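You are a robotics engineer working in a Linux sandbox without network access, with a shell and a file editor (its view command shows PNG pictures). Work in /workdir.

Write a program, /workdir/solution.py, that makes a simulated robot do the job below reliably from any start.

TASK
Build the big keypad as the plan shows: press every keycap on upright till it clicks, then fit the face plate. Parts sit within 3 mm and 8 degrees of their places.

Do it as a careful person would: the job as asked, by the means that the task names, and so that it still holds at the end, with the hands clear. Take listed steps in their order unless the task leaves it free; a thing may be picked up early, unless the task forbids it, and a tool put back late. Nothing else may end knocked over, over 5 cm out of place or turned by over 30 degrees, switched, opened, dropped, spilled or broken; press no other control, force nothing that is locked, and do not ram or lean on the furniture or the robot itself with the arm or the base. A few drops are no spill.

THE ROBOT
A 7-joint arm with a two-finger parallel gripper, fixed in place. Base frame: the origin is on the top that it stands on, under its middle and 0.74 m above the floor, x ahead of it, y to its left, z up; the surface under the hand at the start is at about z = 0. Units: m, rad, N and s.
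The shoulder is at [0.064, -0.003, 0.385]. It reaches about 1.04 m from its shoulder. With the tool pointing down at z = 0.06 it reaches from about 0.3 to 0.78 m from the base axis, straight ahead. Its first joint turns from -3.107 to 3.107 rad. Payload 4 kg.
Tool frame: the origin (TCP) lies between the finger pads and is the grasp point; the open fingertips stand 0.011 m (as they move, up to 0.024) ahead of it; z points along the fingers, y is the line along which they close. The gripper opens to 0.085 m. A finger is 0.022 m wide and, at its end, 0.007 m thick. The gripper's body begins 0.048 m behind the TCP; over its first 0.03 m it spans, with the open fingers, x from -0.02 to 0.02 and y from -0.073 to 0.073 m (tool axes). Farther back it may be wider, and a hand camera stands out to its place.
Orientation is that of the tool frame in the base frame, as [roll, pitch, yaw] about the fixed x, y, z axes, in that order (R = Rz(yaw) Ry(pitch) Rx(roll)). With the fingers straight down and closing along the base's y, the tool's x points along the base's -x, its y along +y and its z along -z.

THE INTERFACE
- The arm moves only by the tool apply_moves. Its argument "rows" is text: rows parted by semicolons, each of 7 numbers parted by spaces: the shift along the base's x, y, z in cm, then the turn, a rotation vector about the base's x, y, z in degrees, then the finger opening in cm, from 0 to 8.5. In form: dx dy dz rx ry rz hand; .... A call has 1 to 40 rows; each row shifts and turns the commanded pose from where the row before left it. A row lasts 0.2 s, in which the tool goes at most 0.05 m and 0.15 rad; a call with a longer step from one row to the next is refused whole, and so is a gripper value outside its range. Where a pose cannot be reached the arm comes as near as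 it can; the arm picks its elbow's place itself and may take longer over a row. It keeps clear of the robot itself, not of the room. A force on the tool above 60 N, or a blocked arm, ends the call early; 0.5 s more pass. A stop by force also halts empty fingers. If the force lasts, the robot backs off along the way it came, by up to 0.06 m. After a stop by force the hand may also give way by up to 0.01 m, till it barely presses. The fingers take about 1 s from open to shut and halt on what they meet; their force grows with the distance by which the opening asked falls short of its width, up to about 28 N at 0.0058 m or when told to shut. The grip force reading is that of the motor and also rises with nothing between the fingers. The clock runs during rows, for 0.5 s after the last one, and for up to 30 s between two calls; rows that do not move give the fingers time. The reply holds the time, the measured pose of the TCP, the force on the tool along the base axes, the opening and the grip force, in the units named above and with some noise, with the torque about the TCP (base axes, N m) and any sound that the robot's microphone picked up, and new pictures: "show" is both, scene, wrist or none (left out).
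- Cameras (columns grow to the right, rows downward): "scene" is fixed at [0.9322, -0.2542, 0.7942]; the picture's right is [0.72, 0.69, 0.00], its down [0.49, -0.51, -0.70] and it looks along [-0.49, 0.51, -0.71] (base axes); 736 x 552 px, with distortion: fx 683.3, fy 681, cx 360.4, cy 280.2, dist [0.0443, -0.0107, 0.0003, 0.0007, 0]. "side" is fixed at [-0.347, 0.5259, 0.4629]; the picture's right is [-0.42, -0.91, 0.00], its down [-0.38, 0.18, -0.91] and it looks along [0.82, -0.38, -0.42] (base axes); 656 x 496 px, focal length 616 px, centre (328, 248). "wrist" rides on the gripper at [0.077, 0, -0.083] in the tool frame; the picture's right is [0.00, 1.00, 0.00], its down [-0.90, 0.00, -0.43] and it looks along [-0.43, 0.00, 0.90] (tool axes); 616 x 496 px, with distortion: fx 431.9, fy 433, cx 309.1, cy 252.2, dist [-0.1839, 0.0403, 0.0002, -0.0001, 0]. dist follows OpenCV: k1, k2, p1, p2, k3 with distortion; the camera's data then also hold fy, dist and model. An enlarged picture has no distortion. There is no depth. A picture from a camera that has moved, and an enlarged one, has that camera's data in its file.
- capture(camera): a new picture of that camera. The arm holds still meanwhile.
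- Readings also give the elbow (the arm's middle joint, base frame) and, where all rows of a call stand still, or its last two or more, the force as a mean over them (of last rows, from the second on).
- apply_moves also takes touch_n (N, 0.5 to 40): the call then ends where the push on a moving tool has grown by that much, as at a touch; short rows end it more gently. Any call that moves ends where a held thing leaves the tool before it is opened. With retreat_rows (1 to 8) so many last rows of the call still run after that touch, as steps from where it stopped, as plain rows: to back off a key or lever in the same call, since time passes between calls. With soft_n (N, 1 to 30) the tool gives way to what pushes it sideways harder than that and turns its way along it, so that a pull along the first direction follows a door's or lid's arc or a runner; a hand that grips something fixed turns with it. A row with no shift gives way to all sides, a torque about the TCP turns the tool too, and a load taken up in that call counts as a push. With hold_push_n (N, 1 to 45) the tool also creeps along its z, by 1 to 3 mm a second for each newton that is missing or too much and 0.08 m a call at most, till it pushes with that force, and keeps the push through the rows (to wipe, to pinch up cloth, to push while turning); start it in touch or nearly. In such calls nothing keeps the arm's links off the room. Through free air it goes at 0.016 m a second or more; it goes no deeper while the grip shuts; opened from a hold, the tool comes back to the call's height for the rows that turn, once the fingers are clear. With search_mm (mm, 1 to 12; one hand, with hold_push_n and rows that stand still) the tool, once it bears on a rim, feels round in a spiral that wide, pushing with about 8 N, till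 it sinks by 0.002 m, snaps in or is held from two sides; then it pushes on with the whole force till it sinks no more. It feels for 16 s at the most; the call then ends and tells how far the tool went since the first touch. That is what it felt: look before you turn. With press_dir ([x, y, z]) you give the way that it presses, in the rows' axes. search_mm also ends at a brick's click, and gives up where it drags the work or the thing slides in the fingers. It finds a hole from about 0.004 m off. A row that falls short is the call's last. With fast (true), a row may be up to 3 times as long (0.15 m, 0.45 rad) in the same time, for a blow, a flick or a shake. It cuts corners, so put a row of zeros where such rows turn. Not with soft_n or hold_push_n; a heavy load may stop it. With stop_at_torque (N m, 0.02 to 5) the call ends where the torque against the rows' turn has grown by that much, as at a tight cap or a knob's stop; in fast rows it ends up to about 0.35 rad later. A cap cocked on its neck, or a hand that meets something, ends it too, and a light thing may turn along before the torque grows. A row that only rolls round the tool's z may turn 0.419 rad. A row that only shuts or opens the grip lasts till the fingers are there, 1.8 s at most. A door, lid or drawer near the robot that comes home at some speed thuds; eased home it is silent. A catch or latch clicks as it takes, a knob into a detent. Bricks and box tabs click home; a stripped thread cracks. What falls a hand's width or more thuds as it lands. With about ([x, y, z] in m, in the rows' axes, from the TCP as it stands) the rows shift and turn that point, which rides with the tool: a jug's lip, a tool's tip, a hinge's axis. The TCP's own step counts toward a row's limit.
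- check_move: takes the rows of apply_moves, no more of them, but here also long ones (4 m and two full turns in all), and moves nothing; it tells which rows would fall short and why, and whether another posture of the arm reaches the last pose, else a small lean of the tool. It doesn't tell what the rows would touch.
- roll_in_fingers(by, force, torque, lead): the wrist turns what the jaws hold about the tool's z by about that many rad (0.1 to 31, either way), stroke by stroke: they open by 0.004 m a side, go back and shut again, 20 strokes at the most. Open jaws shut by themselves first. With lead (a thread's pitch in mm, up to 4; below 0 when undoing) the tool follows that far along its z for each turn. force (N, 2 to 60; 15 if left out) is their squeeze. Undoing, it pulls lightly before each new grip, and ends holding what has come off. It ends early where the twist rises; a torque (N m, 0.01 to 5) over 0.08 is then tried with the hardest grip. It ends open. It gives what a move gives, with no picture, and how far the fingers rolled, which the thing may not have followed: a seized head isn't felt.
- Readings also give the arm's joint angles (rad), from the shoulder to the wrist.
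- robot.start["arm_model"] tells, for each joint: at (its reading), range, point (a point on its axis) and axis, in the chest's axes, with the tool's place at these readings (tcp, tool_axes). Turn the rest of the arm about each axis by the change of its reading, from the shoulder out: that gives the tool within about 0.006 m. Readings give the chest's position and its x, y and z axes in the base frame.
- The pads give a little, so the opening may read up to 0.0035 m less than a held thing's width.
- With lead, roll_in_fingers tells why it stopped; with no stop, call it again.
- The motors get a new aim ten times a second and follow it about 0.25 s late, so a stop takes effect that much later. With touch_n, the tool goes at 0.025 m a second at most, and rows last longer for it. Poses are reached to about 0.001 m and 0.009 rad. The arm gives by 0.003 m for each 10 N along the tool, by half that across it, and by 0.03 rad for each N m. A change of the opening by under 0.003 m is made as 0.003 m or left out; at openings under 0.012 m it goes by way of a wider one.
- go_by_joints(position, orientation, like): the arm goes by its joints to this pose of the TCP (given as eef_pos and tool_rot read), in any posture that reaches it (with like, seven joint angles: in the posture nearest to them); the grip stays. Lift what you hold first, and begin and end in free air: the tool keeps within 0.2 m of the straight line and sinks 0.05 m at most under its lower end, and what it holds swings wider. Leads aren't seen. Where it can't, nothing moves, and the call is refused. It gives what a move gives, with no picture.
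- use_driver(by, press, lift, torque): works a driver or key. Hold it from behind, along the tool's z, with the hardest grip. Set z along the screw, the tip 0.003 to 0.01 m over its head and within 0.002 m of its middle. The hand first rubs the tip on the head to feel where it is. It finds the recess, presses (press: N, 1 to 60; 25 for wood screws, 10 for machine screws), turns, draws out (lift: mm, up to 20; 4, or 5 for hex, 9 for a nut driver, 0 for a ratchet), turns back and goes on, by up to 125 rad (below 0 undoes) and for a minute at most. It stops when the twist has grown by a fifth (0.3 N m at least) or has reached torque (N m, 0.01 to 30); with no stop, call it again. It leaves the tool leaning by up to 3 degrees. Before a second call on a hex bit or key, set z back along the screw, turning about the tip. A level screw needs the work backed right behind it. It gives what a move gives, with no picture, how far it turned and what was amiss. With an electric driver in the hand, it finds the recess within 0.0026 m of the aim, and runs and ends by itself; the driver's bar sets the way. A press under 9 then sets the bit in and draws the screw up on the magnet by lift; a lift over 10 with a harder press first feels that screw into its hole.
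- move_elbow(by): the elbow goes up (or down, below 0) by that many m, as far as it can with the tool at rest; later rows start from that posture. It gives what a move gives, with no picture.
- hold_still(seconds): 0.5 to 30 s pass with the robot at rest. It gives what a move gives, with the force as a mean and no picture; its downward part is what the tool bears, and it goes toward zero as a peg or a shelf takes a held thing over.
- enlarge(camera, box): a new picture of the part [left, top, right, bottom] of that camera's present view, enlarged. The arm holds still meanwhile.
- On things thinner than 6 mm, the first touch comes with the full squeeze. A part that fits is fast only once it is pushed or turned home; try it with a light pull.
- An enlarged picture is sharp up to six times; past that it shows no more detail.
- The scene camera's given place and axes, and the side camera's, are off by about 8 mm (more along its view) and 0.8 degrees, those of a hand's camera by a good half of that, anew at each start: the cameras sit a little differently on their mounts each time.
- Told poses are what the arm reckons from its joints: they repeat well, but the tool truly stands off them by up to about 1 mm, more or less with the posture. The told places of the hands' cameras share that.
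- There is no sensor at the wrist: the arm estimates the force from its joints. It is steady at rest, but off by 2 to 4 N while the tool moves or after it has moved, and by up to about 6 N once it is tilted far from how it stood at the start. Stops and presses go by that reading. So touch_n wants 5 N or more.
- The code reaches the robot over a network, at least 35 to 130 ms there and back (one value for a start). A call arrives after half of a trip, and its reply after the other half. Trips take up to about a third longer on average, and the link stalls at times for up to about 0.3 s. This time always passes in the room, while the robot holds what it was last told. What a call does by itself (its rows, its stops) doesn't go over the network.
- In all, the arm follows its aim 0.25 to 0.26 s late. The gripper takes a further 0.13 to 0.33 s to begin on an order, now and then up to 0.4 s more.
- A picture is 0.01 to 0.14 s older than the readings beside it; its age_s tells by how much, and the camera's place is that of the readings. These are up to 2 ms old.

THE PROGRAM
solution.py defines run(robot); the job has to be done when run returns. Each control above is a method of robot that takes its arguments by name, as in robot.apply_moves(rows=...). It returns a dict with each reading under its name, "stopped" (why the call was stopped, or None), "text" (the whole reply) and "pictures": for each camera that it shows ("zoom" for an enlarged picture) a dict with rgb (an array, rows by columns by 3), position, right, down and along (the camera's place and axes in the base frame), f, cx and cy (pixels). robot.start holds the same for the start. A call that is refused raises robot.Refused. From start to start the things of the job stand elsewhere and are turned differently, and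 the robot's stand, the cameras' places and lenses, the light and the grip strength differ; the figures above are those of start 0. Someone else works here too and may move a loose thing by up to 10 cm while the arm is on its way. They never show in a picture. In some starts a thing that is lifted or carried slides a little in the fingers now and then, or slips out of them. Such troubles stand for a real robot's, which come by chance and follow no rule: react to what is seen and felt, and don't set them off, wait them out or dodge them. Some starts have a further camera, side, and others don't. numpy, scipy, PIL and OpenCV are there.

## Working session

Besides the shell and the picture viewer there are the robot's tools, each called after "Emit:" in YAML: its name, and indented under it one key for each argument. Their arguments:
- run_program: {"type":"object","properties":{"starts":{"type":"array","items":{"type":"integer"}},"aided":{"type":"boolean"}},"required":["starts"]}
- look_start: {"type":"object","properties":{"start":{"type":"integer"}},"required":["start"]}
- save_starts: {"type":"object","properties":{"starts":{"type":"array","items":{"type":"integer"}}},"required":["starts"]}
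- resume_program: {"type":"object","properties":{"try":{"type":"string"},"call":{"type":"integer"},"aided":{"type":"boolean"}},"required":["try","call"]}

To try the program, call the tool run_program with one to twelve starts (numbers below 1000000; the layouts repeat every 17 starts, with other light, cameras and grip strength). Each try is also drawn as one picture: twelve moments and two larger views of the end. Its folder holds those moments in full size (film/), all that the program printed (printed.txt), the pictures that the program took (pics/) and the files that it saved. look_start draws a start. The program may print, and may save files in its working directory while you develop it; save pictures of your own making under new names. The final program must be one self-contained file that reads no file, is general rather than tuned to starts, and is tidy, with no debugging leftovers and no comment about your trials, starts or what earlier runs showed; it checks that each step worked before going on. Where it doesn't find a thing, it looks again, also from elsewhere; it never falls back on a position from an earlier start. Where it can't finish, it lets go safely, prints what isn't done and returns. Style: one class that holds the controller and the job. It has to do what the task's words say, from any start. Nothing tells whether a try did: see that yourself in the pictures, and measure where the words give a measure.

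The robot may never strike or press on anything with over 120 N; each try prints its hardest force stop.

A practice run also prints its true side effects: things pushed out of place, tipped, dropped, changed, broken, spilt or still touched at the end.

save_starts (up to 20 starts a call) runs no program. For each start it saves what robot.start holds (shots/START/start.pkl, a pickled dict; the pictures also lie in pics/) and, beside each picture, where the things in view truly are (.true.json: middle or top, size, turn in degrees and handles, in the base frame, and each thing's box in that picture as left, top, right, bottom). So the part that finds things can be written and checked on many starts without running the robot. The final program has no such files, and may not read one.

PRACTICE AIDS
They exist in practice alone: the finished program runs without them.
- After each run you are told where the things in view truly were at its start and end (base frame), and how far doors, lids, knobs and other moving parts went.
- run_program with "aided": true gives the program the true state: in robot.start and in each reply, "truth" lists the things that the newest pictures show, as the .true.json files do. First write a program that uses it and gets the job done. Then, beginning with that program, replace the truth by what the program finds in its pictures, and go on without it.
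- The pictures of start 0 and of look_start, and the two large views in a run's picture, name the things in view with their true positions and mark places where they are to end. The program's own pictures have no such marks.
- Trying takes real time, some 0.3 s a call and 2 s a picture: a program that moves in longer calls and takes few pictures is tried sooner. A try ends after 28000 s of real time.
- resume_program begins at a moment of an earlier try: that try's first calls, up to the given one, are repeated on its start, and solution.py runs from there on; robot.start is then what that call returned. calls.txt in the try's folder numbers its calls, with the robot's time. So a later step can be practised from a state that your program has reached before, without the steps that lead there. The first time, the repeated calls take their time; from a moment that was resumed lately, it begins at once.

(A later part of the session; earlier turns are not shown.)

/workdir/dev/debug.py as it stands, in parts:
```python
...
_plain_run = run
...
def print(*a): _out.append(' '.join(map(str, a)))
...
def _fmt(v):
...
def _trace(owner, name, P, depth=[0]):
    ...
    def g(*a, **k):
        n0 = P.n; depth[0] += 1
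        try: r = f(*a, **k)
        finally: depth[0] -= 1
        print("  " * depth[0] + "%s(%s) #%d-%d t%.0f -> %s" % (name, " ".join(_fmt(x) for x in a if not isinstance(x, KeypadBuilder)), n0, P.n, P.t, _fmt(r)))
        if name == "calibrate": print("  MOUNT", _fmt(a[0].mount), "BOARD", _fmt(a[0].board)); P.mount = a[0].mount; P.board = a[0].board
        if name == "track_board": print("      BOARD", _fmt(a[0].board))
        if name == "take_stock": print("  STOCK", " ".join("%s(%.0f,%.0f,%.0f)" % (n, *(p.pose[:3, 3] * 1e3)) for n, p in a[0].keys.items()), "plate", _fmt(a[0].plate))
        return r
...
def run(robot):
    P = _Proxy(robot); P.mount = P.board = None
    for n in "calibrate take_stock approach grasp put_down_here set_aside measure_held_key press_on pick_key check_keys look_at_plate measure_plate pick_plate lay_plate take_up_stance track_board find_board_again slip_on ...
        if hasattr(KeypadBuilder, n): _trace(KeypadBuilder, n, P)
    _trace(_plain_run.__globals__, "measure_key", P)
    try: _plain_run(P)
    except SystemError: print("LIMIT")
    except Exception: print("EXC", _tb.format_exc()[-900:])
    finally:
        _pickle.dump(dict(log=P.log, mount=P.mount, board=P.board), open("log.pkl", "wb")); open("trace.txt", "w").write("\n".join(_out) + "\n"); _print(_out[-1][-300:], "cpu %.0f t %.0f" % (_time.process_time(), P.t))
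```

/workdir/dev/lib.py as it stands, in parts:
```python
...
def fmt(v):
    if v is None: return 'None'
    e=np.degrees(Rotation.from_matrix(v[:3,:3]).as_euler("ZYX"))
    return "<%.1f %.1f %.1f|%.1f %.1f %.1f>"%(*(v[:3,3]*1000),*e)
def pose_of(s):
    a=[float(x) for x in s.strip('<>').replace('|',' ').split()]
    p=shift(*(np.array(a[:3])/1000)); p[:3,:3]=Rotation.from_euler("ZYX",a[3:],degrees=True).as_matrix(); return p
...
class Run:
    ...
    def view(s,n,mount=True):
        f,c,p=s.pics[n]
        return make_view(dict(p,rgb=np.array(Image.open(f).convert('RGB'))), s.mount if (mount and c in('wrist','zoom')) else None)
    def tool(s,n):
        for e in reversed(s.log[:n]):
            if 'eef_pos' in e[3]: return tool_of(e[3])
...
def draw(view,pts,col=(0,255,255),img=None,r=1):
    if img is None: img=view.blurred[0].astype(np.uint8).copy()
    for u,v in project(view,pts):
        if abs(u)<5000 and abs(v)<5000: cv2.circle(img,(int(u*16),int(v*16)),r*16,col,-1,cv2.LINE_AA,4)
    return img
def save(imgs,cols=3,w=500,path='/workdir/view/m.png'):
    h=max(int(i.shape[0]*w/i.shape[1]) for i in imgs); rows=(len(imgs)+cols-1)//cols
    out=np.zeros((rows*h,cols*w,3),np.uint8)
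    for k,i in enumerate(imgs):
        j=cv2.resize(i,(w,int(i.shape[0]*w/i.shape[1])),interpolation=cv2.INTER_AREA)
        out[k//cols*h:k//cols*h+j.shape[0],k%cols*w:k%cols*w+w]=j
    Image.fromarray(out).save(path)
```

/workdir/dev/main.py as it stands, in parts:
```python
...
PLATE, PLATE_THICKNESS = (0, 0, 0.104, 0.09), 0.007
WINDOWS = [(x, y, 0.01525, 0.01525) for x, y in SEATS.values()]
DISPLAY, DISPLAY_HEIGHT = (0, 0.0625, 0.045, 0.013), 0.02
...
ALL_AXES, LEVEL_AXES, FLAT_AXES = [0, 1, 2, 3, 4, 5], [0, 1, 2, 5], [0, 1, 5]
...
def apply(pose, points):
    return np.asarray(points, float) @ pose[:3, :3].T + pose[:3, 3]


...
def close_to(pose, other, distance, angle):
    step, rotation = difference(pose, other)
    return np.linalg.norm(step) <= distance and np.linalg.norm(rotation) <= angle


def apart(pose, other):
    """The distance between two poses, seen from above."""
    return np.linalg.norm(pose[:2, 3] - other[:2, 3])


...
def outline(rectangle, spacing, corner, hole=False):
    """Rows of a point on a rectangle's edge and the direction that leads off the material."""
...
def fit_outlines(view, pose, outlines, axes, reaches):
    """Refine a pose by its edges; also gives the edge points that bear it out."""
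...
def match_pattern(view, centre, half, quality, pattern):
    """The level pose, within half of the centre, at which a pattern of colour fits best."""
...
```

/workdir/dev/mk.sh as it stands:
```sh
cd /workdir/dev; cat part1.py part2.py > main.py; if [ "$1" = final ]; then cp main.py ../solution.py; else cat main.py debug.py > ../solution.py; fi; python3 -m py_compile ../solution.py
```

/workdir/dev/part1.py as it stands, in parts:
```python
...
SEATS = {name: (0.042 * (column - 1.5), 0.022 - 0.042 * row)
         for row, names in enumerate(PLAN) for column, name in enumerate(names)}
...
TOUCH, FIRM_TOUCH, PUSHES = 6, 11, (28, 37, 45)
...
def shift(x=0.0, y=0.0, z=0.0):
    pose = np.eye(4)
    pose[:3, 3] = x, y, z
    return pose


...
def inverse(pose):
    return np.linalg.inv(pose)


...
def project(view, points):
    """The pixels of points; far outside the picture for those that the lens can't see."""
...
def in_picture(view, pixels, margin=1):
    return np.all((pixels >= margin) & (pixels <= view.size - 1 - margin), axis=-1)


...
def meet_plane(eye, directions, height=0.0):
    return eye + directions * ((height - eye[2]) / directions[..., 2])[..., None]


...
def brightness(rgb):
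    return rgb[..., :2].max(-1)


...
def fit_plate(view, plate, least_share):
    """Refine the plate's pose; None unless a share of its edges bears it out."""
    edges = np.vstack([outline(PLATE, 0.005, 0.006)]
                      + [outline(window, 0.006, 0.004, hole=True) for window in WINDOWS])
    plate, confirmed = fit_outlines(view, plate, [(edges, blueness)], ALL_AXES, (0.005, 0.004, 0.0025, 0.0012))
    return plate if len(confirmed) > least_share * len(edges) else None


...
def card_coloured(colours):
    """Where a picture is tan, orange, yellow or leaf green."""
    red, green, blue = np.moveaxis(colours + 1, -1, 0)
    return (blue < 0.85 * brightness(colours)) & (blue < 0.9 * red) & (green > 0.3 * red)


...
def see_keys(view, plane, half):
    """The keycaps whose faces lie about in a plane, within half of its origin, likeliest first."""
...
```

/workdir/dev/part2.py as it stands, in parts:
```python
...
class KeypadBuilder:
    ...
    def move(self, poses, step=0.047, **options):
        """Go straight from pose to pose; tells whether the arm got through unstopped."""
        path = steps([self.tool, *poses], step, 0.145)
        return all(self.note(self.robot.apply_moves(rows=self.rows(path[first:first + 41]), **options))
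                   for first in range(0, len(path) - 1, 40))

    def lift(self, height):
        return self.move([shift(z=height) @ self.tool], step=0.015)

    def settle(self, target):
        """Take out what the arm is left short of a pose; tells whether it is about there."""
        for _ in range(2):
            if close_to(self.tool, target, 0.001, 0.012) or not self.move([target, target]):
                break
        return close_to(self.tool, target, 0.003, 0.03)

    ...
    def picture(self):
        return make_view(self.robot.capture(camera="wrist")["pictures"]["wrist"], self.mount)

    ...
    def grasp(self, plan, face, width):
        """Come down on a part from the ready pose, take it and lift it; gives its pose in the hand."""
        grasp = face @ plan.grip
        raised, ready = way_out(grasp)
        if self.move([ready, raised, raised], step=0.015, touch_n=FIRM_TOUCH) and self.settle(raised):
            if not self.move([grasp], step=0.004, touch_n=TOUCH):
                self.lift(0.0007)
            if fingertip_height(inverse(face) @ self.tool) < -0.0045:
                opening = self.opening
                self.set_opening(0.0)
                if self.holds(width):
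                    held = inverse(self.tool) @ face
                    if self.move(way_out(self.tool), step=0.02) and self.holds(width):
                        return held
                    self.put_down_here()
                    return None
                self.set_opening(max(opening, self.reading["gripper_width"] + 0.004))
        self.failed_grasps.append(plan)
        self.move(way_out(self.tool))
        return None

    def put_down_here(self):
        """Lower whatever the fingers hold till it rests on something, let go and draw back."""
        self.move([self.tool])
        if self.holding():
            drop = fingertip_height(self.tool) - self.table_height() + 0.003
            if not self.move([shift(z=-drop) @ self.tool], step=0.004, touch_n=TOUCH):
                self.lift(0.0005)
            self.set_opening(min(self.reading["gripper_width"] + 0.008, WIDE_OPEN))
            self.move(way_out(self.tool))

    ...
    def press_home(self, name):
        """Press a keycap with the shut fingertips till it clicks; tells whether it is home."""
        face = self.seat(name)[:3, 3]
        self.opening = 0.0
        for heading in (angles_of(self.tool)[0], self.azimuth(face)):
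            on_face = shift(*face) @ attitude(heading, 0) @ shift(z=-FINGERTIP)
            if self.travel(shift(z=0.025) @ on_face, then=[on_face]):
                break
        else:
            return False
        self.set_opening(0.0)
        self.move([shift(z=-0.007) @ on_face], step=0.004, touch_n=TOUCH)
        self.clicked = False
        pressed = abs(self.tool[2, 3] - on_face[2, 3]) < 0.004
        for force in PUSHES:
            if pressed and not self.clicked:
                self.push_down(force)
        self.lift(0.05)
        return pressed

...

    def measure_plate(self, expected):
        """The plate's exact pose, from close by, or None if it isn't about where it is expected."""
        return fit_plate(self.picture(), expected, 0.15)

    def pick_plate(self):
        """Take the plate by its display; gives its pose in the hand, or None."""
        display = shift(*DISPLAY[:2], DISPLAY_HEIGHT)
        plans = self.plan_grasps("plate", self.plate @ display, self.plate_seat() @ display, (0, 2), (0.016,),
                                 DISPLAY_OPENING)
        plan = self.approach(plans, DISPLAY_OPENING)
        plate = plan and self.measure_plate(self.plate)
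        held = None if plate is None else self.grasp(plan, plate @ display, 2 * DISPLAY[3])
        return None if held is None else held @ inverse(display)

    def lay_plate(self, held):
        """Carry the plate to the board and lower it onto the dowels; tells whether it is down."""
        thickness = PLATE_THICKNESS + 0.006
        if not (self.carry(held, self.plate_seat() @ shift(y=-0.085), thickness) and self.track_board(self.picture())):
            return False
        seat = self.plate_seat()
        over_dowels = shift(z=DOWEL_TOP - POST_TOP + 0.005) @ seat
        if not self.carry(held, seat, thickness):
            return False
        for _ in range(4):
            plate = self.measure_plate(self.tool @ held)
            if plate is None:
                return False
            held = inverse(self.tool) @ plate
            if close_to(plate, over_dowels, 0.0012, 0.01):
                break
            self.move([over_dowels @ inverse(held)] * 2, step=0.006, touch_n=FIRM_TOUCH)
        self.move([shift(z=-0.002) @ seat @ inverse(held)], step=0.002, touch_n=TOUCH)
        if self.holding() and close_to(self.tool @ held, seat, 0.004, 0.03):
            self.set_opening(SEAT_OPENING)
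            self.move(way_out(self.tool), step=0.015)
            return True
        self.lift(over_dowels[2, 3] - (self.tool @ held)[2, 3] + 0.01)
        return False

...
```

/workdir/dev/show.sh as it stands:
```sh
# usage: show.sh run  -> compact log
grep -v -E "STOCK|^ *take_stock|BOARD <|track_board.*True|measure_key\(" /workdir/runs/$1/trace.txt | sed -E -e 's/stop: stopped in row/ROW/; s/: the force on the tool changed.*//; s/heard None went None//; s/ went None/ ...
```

View /workdir/view/m.png

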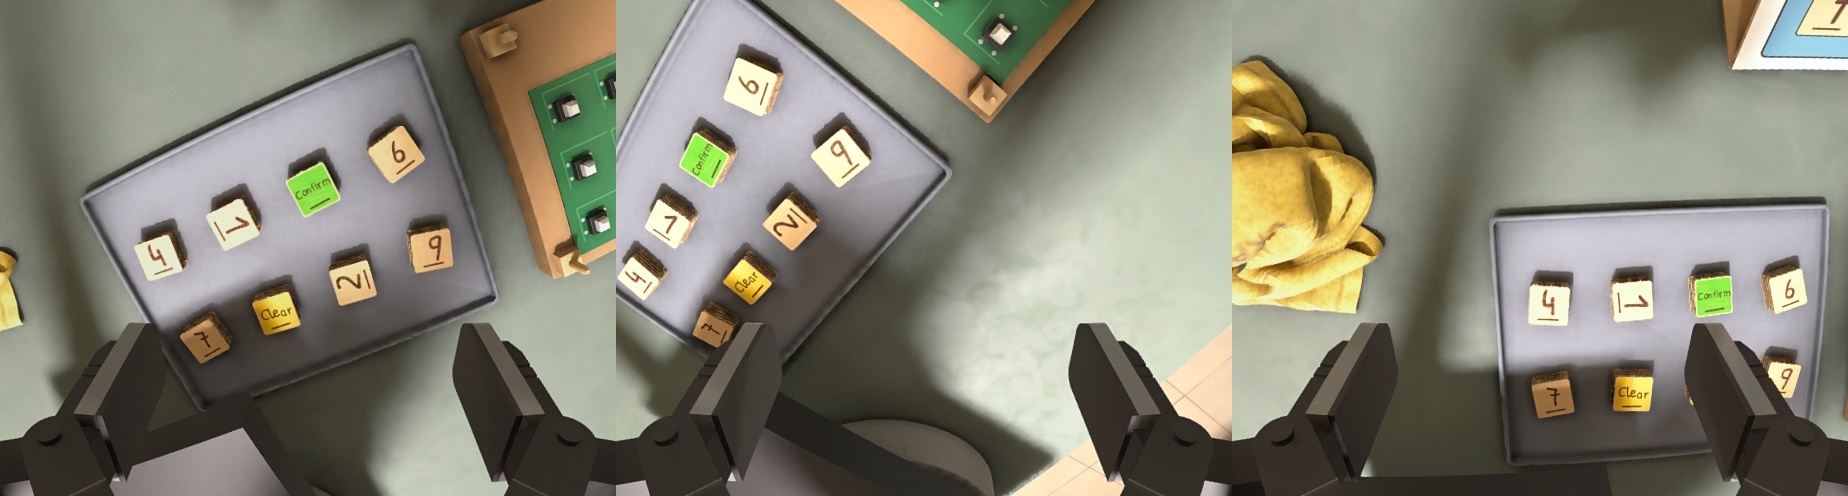

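```bash
cd /workdir/dev; cat > sub.py <<'E'
def sub(path, old, new, count=1):
    s=open(path).read(); assert s.count(old)>=1,(path,old); open(path,'w').write(s.replace(old,new,count))
def between(path, first, last, new):
    s=open(path).read(); a=s.index(first); b=s.index(last,a); open(path,'w').write(s[:a]+new+s[b:])
E
python3 - <<'E'
from sub import *
sub('part1.py','''    """Where a picture is tan, orange, yellow or leaf green."""
    red, green, blue = np.moveaxis(colours + 1, -1, 0)
    return (blue < 0.85 * brightness(colours)) & (blue < 0.9 * red) & (green > 0.3 * red)''',
'''    """Where a picture is tan, orange, yellow or leaf green, or so bright that it is washed out."""
    red, green, blue = np.moveaxis(colours + 1, -1, 0)
    tinted = (blue < 0.88 * brightness(colours)) & (blue < 0.92 * red) & (green > 0.3 * red)
    return tinted | (brightness(colours) > 170)''')
sub('part2.py','''    def settle(self, target):''','''    def touch_down(self, target, force=TOUCH):
        """Sink to a pose, or till the hand meets something twice at the same height and eases off."""
        for _ in range(5):
            height = self.tool[2, 3]
            if self.move([target], step=0.004, touch_n=force):
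                return
            if height - self.tool[2, 3] < 0.001:
                break
        self.lift(0.0006)

    def settle(self, target):''')
sub('part2.py','''            if not self.move([grasp], step=0.004, touch_n=TOUCH):
                self.lift(0.0007)
''','''            self.touch_down(grasp)
''')
sub('part2.py','''            if not self.move([shift(z=-drop) @ self.tool], step=0.004, touch_n=TOUCH):
                self.lift(0.0005)
''','''            self.touch_down(shift(z=-drop) @ self.tool)
''')
sub('part2.py','''self.move([shift(z=-0.007) @ on_face], step=0.004, touch_n=TOUCH)''','''self.move([shift(z=-0.007) @ on_face], step=0.004, touch_n=FIRM_TOUCH)''')
sub('part2.py','''        self.move([shift(z=-0.002) @ seat @ inverse(held)], step=0.002, touch_n=TOUCH)
''','''        self.touch_down(shift(z=-0.004) @ seat @ inverse(held))
''')
sub('debug.py','''        if name == "take_stock": print("  STOCK", " ".join("%s(%.0f,%.0f,%.0f)" % (n, *(p.pose[:3, 3] * 1e3)) for n, p in a[0].keys.items()), "plate", _fmt(a[0].plate))''',
'''        if name == "take_stock": print("  STOCK missing", [n for n in SEATS if n not in a[0].keys and n not in a[0].seated], "plate", a[0].plate is not None)''')
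E
sh mk.sh; cat > t25.py <<'E'
from lib import *
import time
R=Run('011_start3')
for n in (26,30,43,46,49):
    if n not in R.pics: continue
    v=R.view(n); t=time.process_time(); c=meet_plane(v.camera[:3,3],v.camera[:3,2],0.02)
    print(n,[(k.name,round(k.score,2),*(k.pose[:3,3]*1000).round().astype(int).tolist()) for k in see_keys(v,shift(*c),0.34)],'%.1f s'%(time.process_time()-t))
E
python3 t25.py; sh show.sh 011_start4 200 | tail -16
```

```text
26 [('Clear', np.float64(0.18), 149, 241, 21), ('Confirm', np.float64(0.15), 212, 310, 21), ('4', np.float64(0.1), 92, 315, 19), ('2', np.float64(0.1), 209, 238, 20), ('9', np.float64(0.09), 268, 236, 21), ('6', np.float64(0.09), 272, 307, 18), ('1', np.float64(0.09), 151, 312, 18), ('7', np.float64(0.09), 89, 244, 21)] 1.2 s
30 [('Cancel', np.float64(0.14), 757, 190, 20), ('3', np.float64(0.09), 627, 211, 21), ('5', np.float64(0.09), 819, 220, 19), ('8', np.float64(0.09), 680, 219, 19)] 0.8 s
43 [('Clear', np.float64(0.17), 151, 241, 20), ('Confirm', np.float64(0.14), 214, 310, 20), ('2', np.float64(0.1), 210, 239, 20), ('4', np.float64(0.09), 92, 316, 18), ('6', np.float64(0.09), 272, 308, 17), ('9', np.float64(0.09), 270, 236, 19), ('1', np.float64(0.08), 152, 314, 17), ('7', np.float64(0.08), 89, 244, 19)] 1.1 s
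46 [('Clear', np.float64(0.18), 148, 240, 21), ('Confirm', np.float64(0.14), 211, 309, 21), ('4', np.float64(0.09), 92, 314, 20), ('7', np.float64(0.08), 88, 242, 20), ('1', np.float64(0.08), 152, 311, 18), ('6', np.float64(0.08), 273, 305, 17), ('9', np.float64(0.03), 269, 234, 19)] 1.2 s
49 [('Cancel', np.float64(0.12), 757, 191, 21)] 0.8 s
  slip_onto_stem(5:0.10<821.6 170.4 19.8|-22.4 0.0 0.0> <0.4 0.4 16.3|0.4 -13.6 179.7>) #285-288 t405 -> True
      #294  {'touch_n': 6} pos [0.4288, 0.2509, 0.0746] F [0.2, 0.7, 2.7] w 0.0  ROW 8
      #295  {'hold_push_n': 28} pos [0.4286, 0.2505, 0.0735] F [-6.3, -2.9, 28.0] w 0.0 heard snap
  press_home(5) #290-296 t415 -> True
press_on(5:0.10<821.6 170.4 19.8|-22.4 0.0 0.0> <-0.2 0.3 16.0|-0.0 -15.0 179.8>) #280-296 t415 -> True
check_keys() #296-300 t418 -> [1 9 3 2 Clear Confirm 4 7 6 8 Cancel 5]
look_at_plate(<722.5 324.5 11.1|0.6 -0.0 -0.3>) #300-303 t422 -> <722.4 324.5 10.7|0.6 0.1 0.0>
  approach([..16] 0.042) #303-305 t426 -> plan(side 0 lean 10 depth 16.0 cost 0.34)
  measure_plate(<722.4 324.5 10.7|0.6 0.1 0.0>) #305-306 t426 -> <722.2 324.1 10.4|0.6 0.0 0.1>
  grasp(plan(side 0 lean 10 depth 16.0 cost 0.34) <721.6 386.6 30.5|0.6 0.0 0.1> 0.026) #306-310 t433 -> <1.2 -0.4 8.8|-0.2 -9.9 -179.9>
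pick_plate() #303-310 t433 -> <-2.0 62.1 28.5|-0.2 -9.9 -179.9>
  measure_plate(<450.1 269.2 81.7|-0.4 0.0 -0.0>) #315-316 t438 -> <449.7 269.2 81.5|-0.6 -0.2 -0.2>
  measure_plate(<450.4 270.0 68.6|-0.8 -0.2 -0.2>) #317-318 t439 -> <450.1 269.8 68.4|-0.7 -0.2 -0.2>
lay_plate(<-2.0 62.1 28.5|-0.2 -9.9 -179.9>) #310-321 t446 -> True
look_at_plate(<450.3 269.6 44.1|-0.3 0.0 0.0>) #321-324 t450 -> None
The keypad is built.
```

```bash
cd /workdir/dev; cat > t26.py <<'E'
from lib import *
ims=[]
for name in ('011_start4','011_start6','011_start15'):
    R=Run(name); txt=open(R.dir+'/trace.txt').read().splitlines()
    l=[x for x in txt if x.startswith('look_at_plate')][-1]; n=int(l.split('#')[1].split()[0].split('-')[1]); print(l[-70:])
    exp=pose_of(l[l.index('<'):l.index('>')+1])
    for m in [k for k in sorted(R.pics) if k>=n]:
        v=R.view(m); p0=match_pattern(v,exp[:3,3],0.12,blueness,plate_pattern)
        edges=np.vstack([outline(PLATE,0.005,0.006)]+[outline(w,0.006,0.004,hole=True) for w in WINDOWS])
        p,c=fit_outlines(v,p0,[(edges,blueness)],ALL_AXES,(0.005,0.004,0.0025,0.0012))
        print(m,fmt(p0),fmt(p),len(c),len(edges))
        if m==n: ims.append(draw(v,apply(p,c[:,:3]),(255,0,255)))
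save(ims,3,616)
E
python3 t26.py
```

```text
look_at_plate(<450.3 269.6 44.1|-0.3 0.0 0.0>) #321-324 t450 -> None
324 <450.3 269.6 44.1|0.0 0.0 0.0> <450.2 269.2 45.1|-0.7 -0.8 0.8> 164 394
327 <450.3 269.6 44.1|0.0 0.0 0.0> <450.4 269.3 45.1|-0.6 -0.5 0.5> 159 394
330 <450.3 269.6 44.1|0.0 0.0 0.0> <449.8 269.7 45.3|-0.4 -1.2 -1.6> 190 394
9 44.4|-0.2 0.0 0.0>) #311-315 t431 -> <449.6 270.7 44.9|-0.2 0.0 0.2>
315 <449.7 269.9 44.4|0.0 0.0 0.0> <449.6 270.7 44.9|-0.2 0.0 0.2> 247 394
8 44.0|0.0 0.0 0.0>) #333-336 t484 -> <451.1 269.4 44.9|0.2 -0.3 -0.2>
336 <450.8 268.8 44.0|0.0 0.0 0.0> <451.1 269.4 44.9|0.2 -0.3 -0.2> 256 394
```

View /workdir/view/m.png

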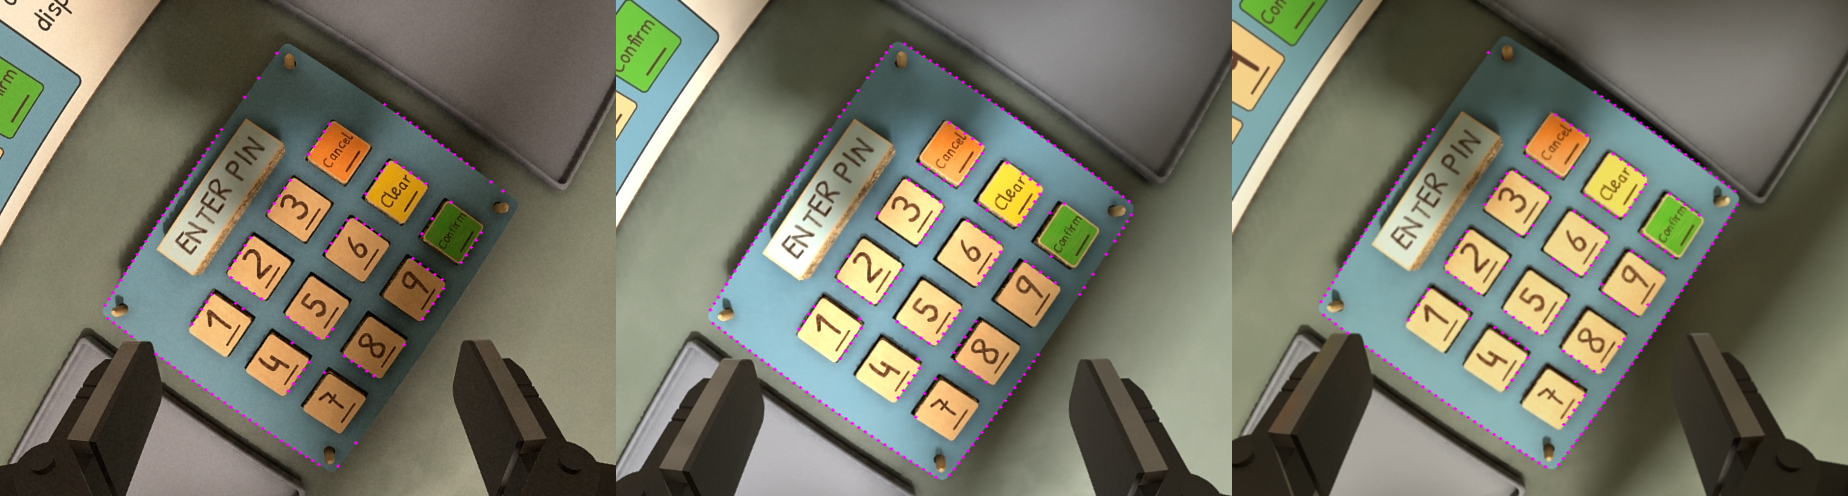

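```bash
cd /workdir/dev; cat > t27.py <<'E'
from lib import *
rim=outline(PLATE,0.005,0.006); win=np.vstack([outline(w,0.006,0.004,hole=True) for w in WINDOWS])
for name in ('011_start4','011_start6','011_start15','011_start3'):
    R=Run(name); txt=open(R.dir+'/trace.txt').read().splitlines()
    ns=[int(l.split('#')[1].split()[0].split('-')[1]) for l in txt if l.startswith(('look_at_plate','take_stock'))]
    for m in ns[:8]+ns[8:][-2:]:
        if m not in R.pics: continue
        v=R.view(m); c=meet_plane(v.camera[:3,3],v.camera[:3,2],0.02)
        p0=match_pattern(v,(*c[:2],0.011),0.2,blueness,plate_pattern)
        if m>280 and apart(p0,R.board)<0.05: p0=match_pattern(v,(*c[:2],0.044),0.2,blueness,plate_pattern)
        p,c=fit_outlines(v,p0,[(rim,blueness),(win,blueness)],ALL_AXES,(0.005,0.004,0.0025,0.0012))
        p2,c2=fit_outlines(v,p,[(rim,blueness)],ALL_AXES,(0.0025,0.0012))
        print(name[9:],m,fmt(p),'%.2f'%(len(c)/(len(rim)+len(win))),fmt(p2),'%.2f'%(len(c2)/len(rim)))
E
python3 t27.py
```

```text
4 28 <227.8 360.2 15.4|-11.0 4.4 -1.3> 0.06 <228.1 362.0 15.5|-10.7 4.2 -1.1> 0.05
4 32 <722.5 324.5 11.1|0.6 -0.0 -0.4> 0.92 <722.5 324.4 10.9|0.6 0.0 -0.2> 0.92
4 303 <722.4 324.5 10.7|0.6 0.1 0.0> 0.97 <722.4 324.5 10.6|0.6 0.0 0.1> 0.93
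4 324 <450.8 269.9 44.5|-0.3 0.1 0.1> 0.55 <450.9 269.9 44.5|-0.4 0.2 0.0> 0.97
4 327 <450.7 269.9 44.5|-0.4 0.2 -0.0> 0.57 <450.8 269.9 44.5|-0.4 0.2 0.0> 0.99
4 330 <449.9 269.6 45.7|-0.5 -1.5 -1.6> 0.53 <451.2 269.8 44.6|-0.4 0.0 0.0> 0.75
6 27 <220.3 359.4 22.6|-11.2 -1.7 10.4> 0.03 <221.9 362.1 25.3|-11.3 -1.7 10.6> 0.03
6 31 <720.0 339.1 10.8|-0.2 0.0 -0.1> 0.98 <720.0 339.0 10.7|-0.2 0.1 0.1> 0.99
6 293 <720.6 338.7 10.8|0.0 0.0 0.1> 0.99 <720.6 338.7 10.8|0.0 0.0 0.1> 0.99
6 315 <449.6 270.7 44.9|-0.2 0.0 0.2> 0.65 <449.6 270.9 44.9|-0.2 0.0 0.0> 1.00
15 28 <235.5 351.2 22.0|175.9 -0.8 11.1> 0.09 <141.3 441.7 275.7|175.8 -0.7 11.2> 0.20
15 31 <709.3 324.2 10.6|-2.3 -0.0 -0.4> 0.97 <709.3 324.1 10.4|-2.3 0.0 -0.1> 0.95
15 315 <709.4 324.3 10.3|-2.3 0.0 -0.2> 0.98 <709.4 324.3 10.3|-2.3 -0.0 -0.0> 0.97
15 336 <451.1 269.4 44.8|0.1 -0.2 -0.2> 0.72 <451.3 269.3 44.7|0.1 -0.0 -0.1> 0.99
3 26 <235.4 360.0 14.0|88.9 -1.8 13.5> 0.03 <239.0 363.4 25.8|88.4 -3.5 13.2> 0.05
3 30 <719.0 345.2 11.3|-0.9 0.2 -0.0> 0.96 <718.9 345.2 11.2|-1.0 0.2 0.1> 0.95
3 33 <719.3 346.7 11.0|-1.0 0.2 0.1> 0.44 <719.4 346.5 12.0|-0.9 0.2 -0.3> 0.45
3 37 <415.9 235.8 8.5|-0.4 -0.0 -4.2> 0.16 <415.6 232.1 16.1|-0.4 0.1 -4.1> 0.22
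3 40 <714.0 261.4 14.1|-11.8 -3.7 1.9> 0.07 <713.6 259.3 13.1|-9.5 -3.9 1.8> 0.03
3 43 <234.1 295.7 7.7|144.1 -1.8 0.1> 0.05 <234.3 295.9 7.6|144.6 -2.2 0.1> 0.03
3 46 <99.2 533.4 310.9|128.7 -0.8 0.4> 0.00 <99.2 533.4 310.9|128.7 -0.8 0.4> 0.00
3 49 <718.4 346.3 10.9|-0.9 0.0 0.1> 0.70 <718.3 346.4 11.0|-0.9 0.1 -0.1> 0.51
3 260 <226.8 323.1 19.1|-18.1 1.4 1.0> 0.04 <225.6 321.8 17.9|-19.6 -0.2 -2.0> 0.06
3 306 <364.7 201.2 20.7|-100.7 -4.8 -0.8> 0.04 <363.9 201.7 19.8|-101.4 -4.8 1.2> 0.06
```

```bash
cd /workdir/dev; python3 - <<'E'
from sub import *
between('part1.py','def fit_plate(','# ---------------------------------------------------------------- the keycaps','''def fit_plate(view, plate, least_share, with_windows=True):
    """Refine the plate's pose; None unless a share of its edges in the picture bears it out."""
    edges = [outline(PLATE, 0.005, 0.006)]
    if with_windows:
        edges.append(np.vstack([outline(window, 0.006, 0.004, hole=True) for window in WINDOWS]))
    plate, confirmed = fit_outlines(view, plate, [(part, blueness) for part in edges], ALL_AXES,
                                    (0.005, 0.004, 0.0025, 0.0012))
    shown = in_picture(view, project(view, apply(plate, np.vstack(edges)[:, :3]))).sum()
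    return plate if len(confirmed) > max(least_share * shown, 70) else None


def see_plate(view, centre, half):
    """The pose of the face plate, if the picture shows it within half of the centre.

    The rim alone has the last word, as keycaps may hide the edges of the windows.
    """
    plate = fit_plate(view, match_pattern(view, centre, half, blueness, plate_pattern), 0.4)
    by_rim = None if plate is None else fit_plate(view, plate, 0.7, with_windows=False)
    return plate if by_rim is None else by_rim


''')
E
sh mk.sh; cat > t28.py <<'E'
from lib import *
rim=outline(PLATE,0.005,0.006); win=np.vstack([outline(w,0.006,0.004,hole=True) for w in WINDOWS]); ims=[]
for name in ('011_start4','011_start6','011_start15'):
    R=Run(name); txt=open(R.dir+'/trace.txt').read().splitlines()
    for l in txt:
        if l.strip().startswith('measure_plate'):
            m=int(l.split('#')[1].split()[0].split('-')[1]); exp=pose_of(l[l.index('<'):l.index('>')+1]); v=R.view(m); out=[]
            for d in ((0,0),(0.042,0),(0,0.042),(0,-0.042),(0.042,0.042)):
                p,c=fit_outlines(v,exp@shift(*d),[(rim,blueness),(win,blueness)],ALL_AXES,(0.005,0.004,0.0025,0.0012))
                shown=in_picture(v,project(v,apply(p,np.vstack([rim,win])[:,:3]))).sum(); out.append('%d/%d=%.2f'%(len(c),shown,len(c)/shown))
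                if d==(0,0): out.append(fmt(inverse(exp)@p))
            print(name[9:],m,*out)
E
python3 t28.py
```

```text
4 306 325/372=0.87 <-0.2 -0.4 -0.3|0.0 -0.1 0.0> 217/296=0.73 178/394=0.45 186/277=0.67 117/323=0.36
4 316 138/191=0.72 <-0.4 0.0 -0.2|-0.3 -0.2 -0.2> 132/198=0.67 113/265=0.43 66/123=0.54 107/275=0.39
4 318 133/191=0.70 <-0.3 -0.2 -0.3|0.1 -0.0 0.0> 124/198=0.63 107/261=0.41 78/126=0.62 108/275=0.39
6 296 332/371=0.89 <0.1 -0.2 -0.2|0.0 -0.0 -0.1> 218/312=0.70 182/394=0.46 192/275=0.70 122/332=0.37
6 306 144/188=0.77 <-0.6 0.7 -0.0|-0.1 0.2 0.0> 132/178=0.74 118/264=0.45 74/122=0.61 106/251=0.42
6 308 138/188=0.73 <0.0 -0.3 0.2|-0.1 -0.0 -0.2> 126/178=0.71 115/264=0.44 72/121=0.60 103/250=0.41
15 318 335/379=0.88 <-0.1 0.2 0.1|0.0 -0.1 0.3> 226/306=0.74 182/394=0.46 194/290=0.67 122/318=0.38
15 328 144/201=0.72 <-0.2 0.5 -0.2|0.1 -0.0 -0.1> 133/206=0.65 121/270=0.45 93/128=0.73 114/281=0.41
15 330 145/201=0.72 <0.2 0.2 -0.1|0.1 -0.0 -0.1> 133/206=0.65 120/270=0.44 96/128=0.75 113/281=0.40
```

```bash
cd /workdir/dev; python3 - <<'E'
from sub import *
between('part2.py','    def measure_plate(','    def pick_plate(','')
sub('part2.py','''        plate = plan and self.measure_plate(self.plate)
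        held = None if plate is None else self.grasp(plan, plate @ display, 2 * DISPLAY[3])
        return None if held is None else held @ inverse(display)''','''        plate = plan and see_plate(self.picture(), self.plate[:3, 3], 0.12)
        if plate is None or not close_to(plate, self.plate, 0.012, 0.1):
            return None
        held = self.grasp(plan, plate @ display, 2 * DISPLAY[3])
        return None if held is None else held @ inverse(display)''')
sub('part2.py','plate = self.measure_plate(self.tool @ held)','plate = fit_plate(self.picture(), self.tool @ held, 0.45)')
sub('debug.py','''    _trace(_plain_run.__globals__, "measure_key", P)''','''    for n in ("measure_key", "fit_plate"): _trace(_plain_run.__globals__, n, P)''')
E
sh mk.sh
```

```text
(no output)
```

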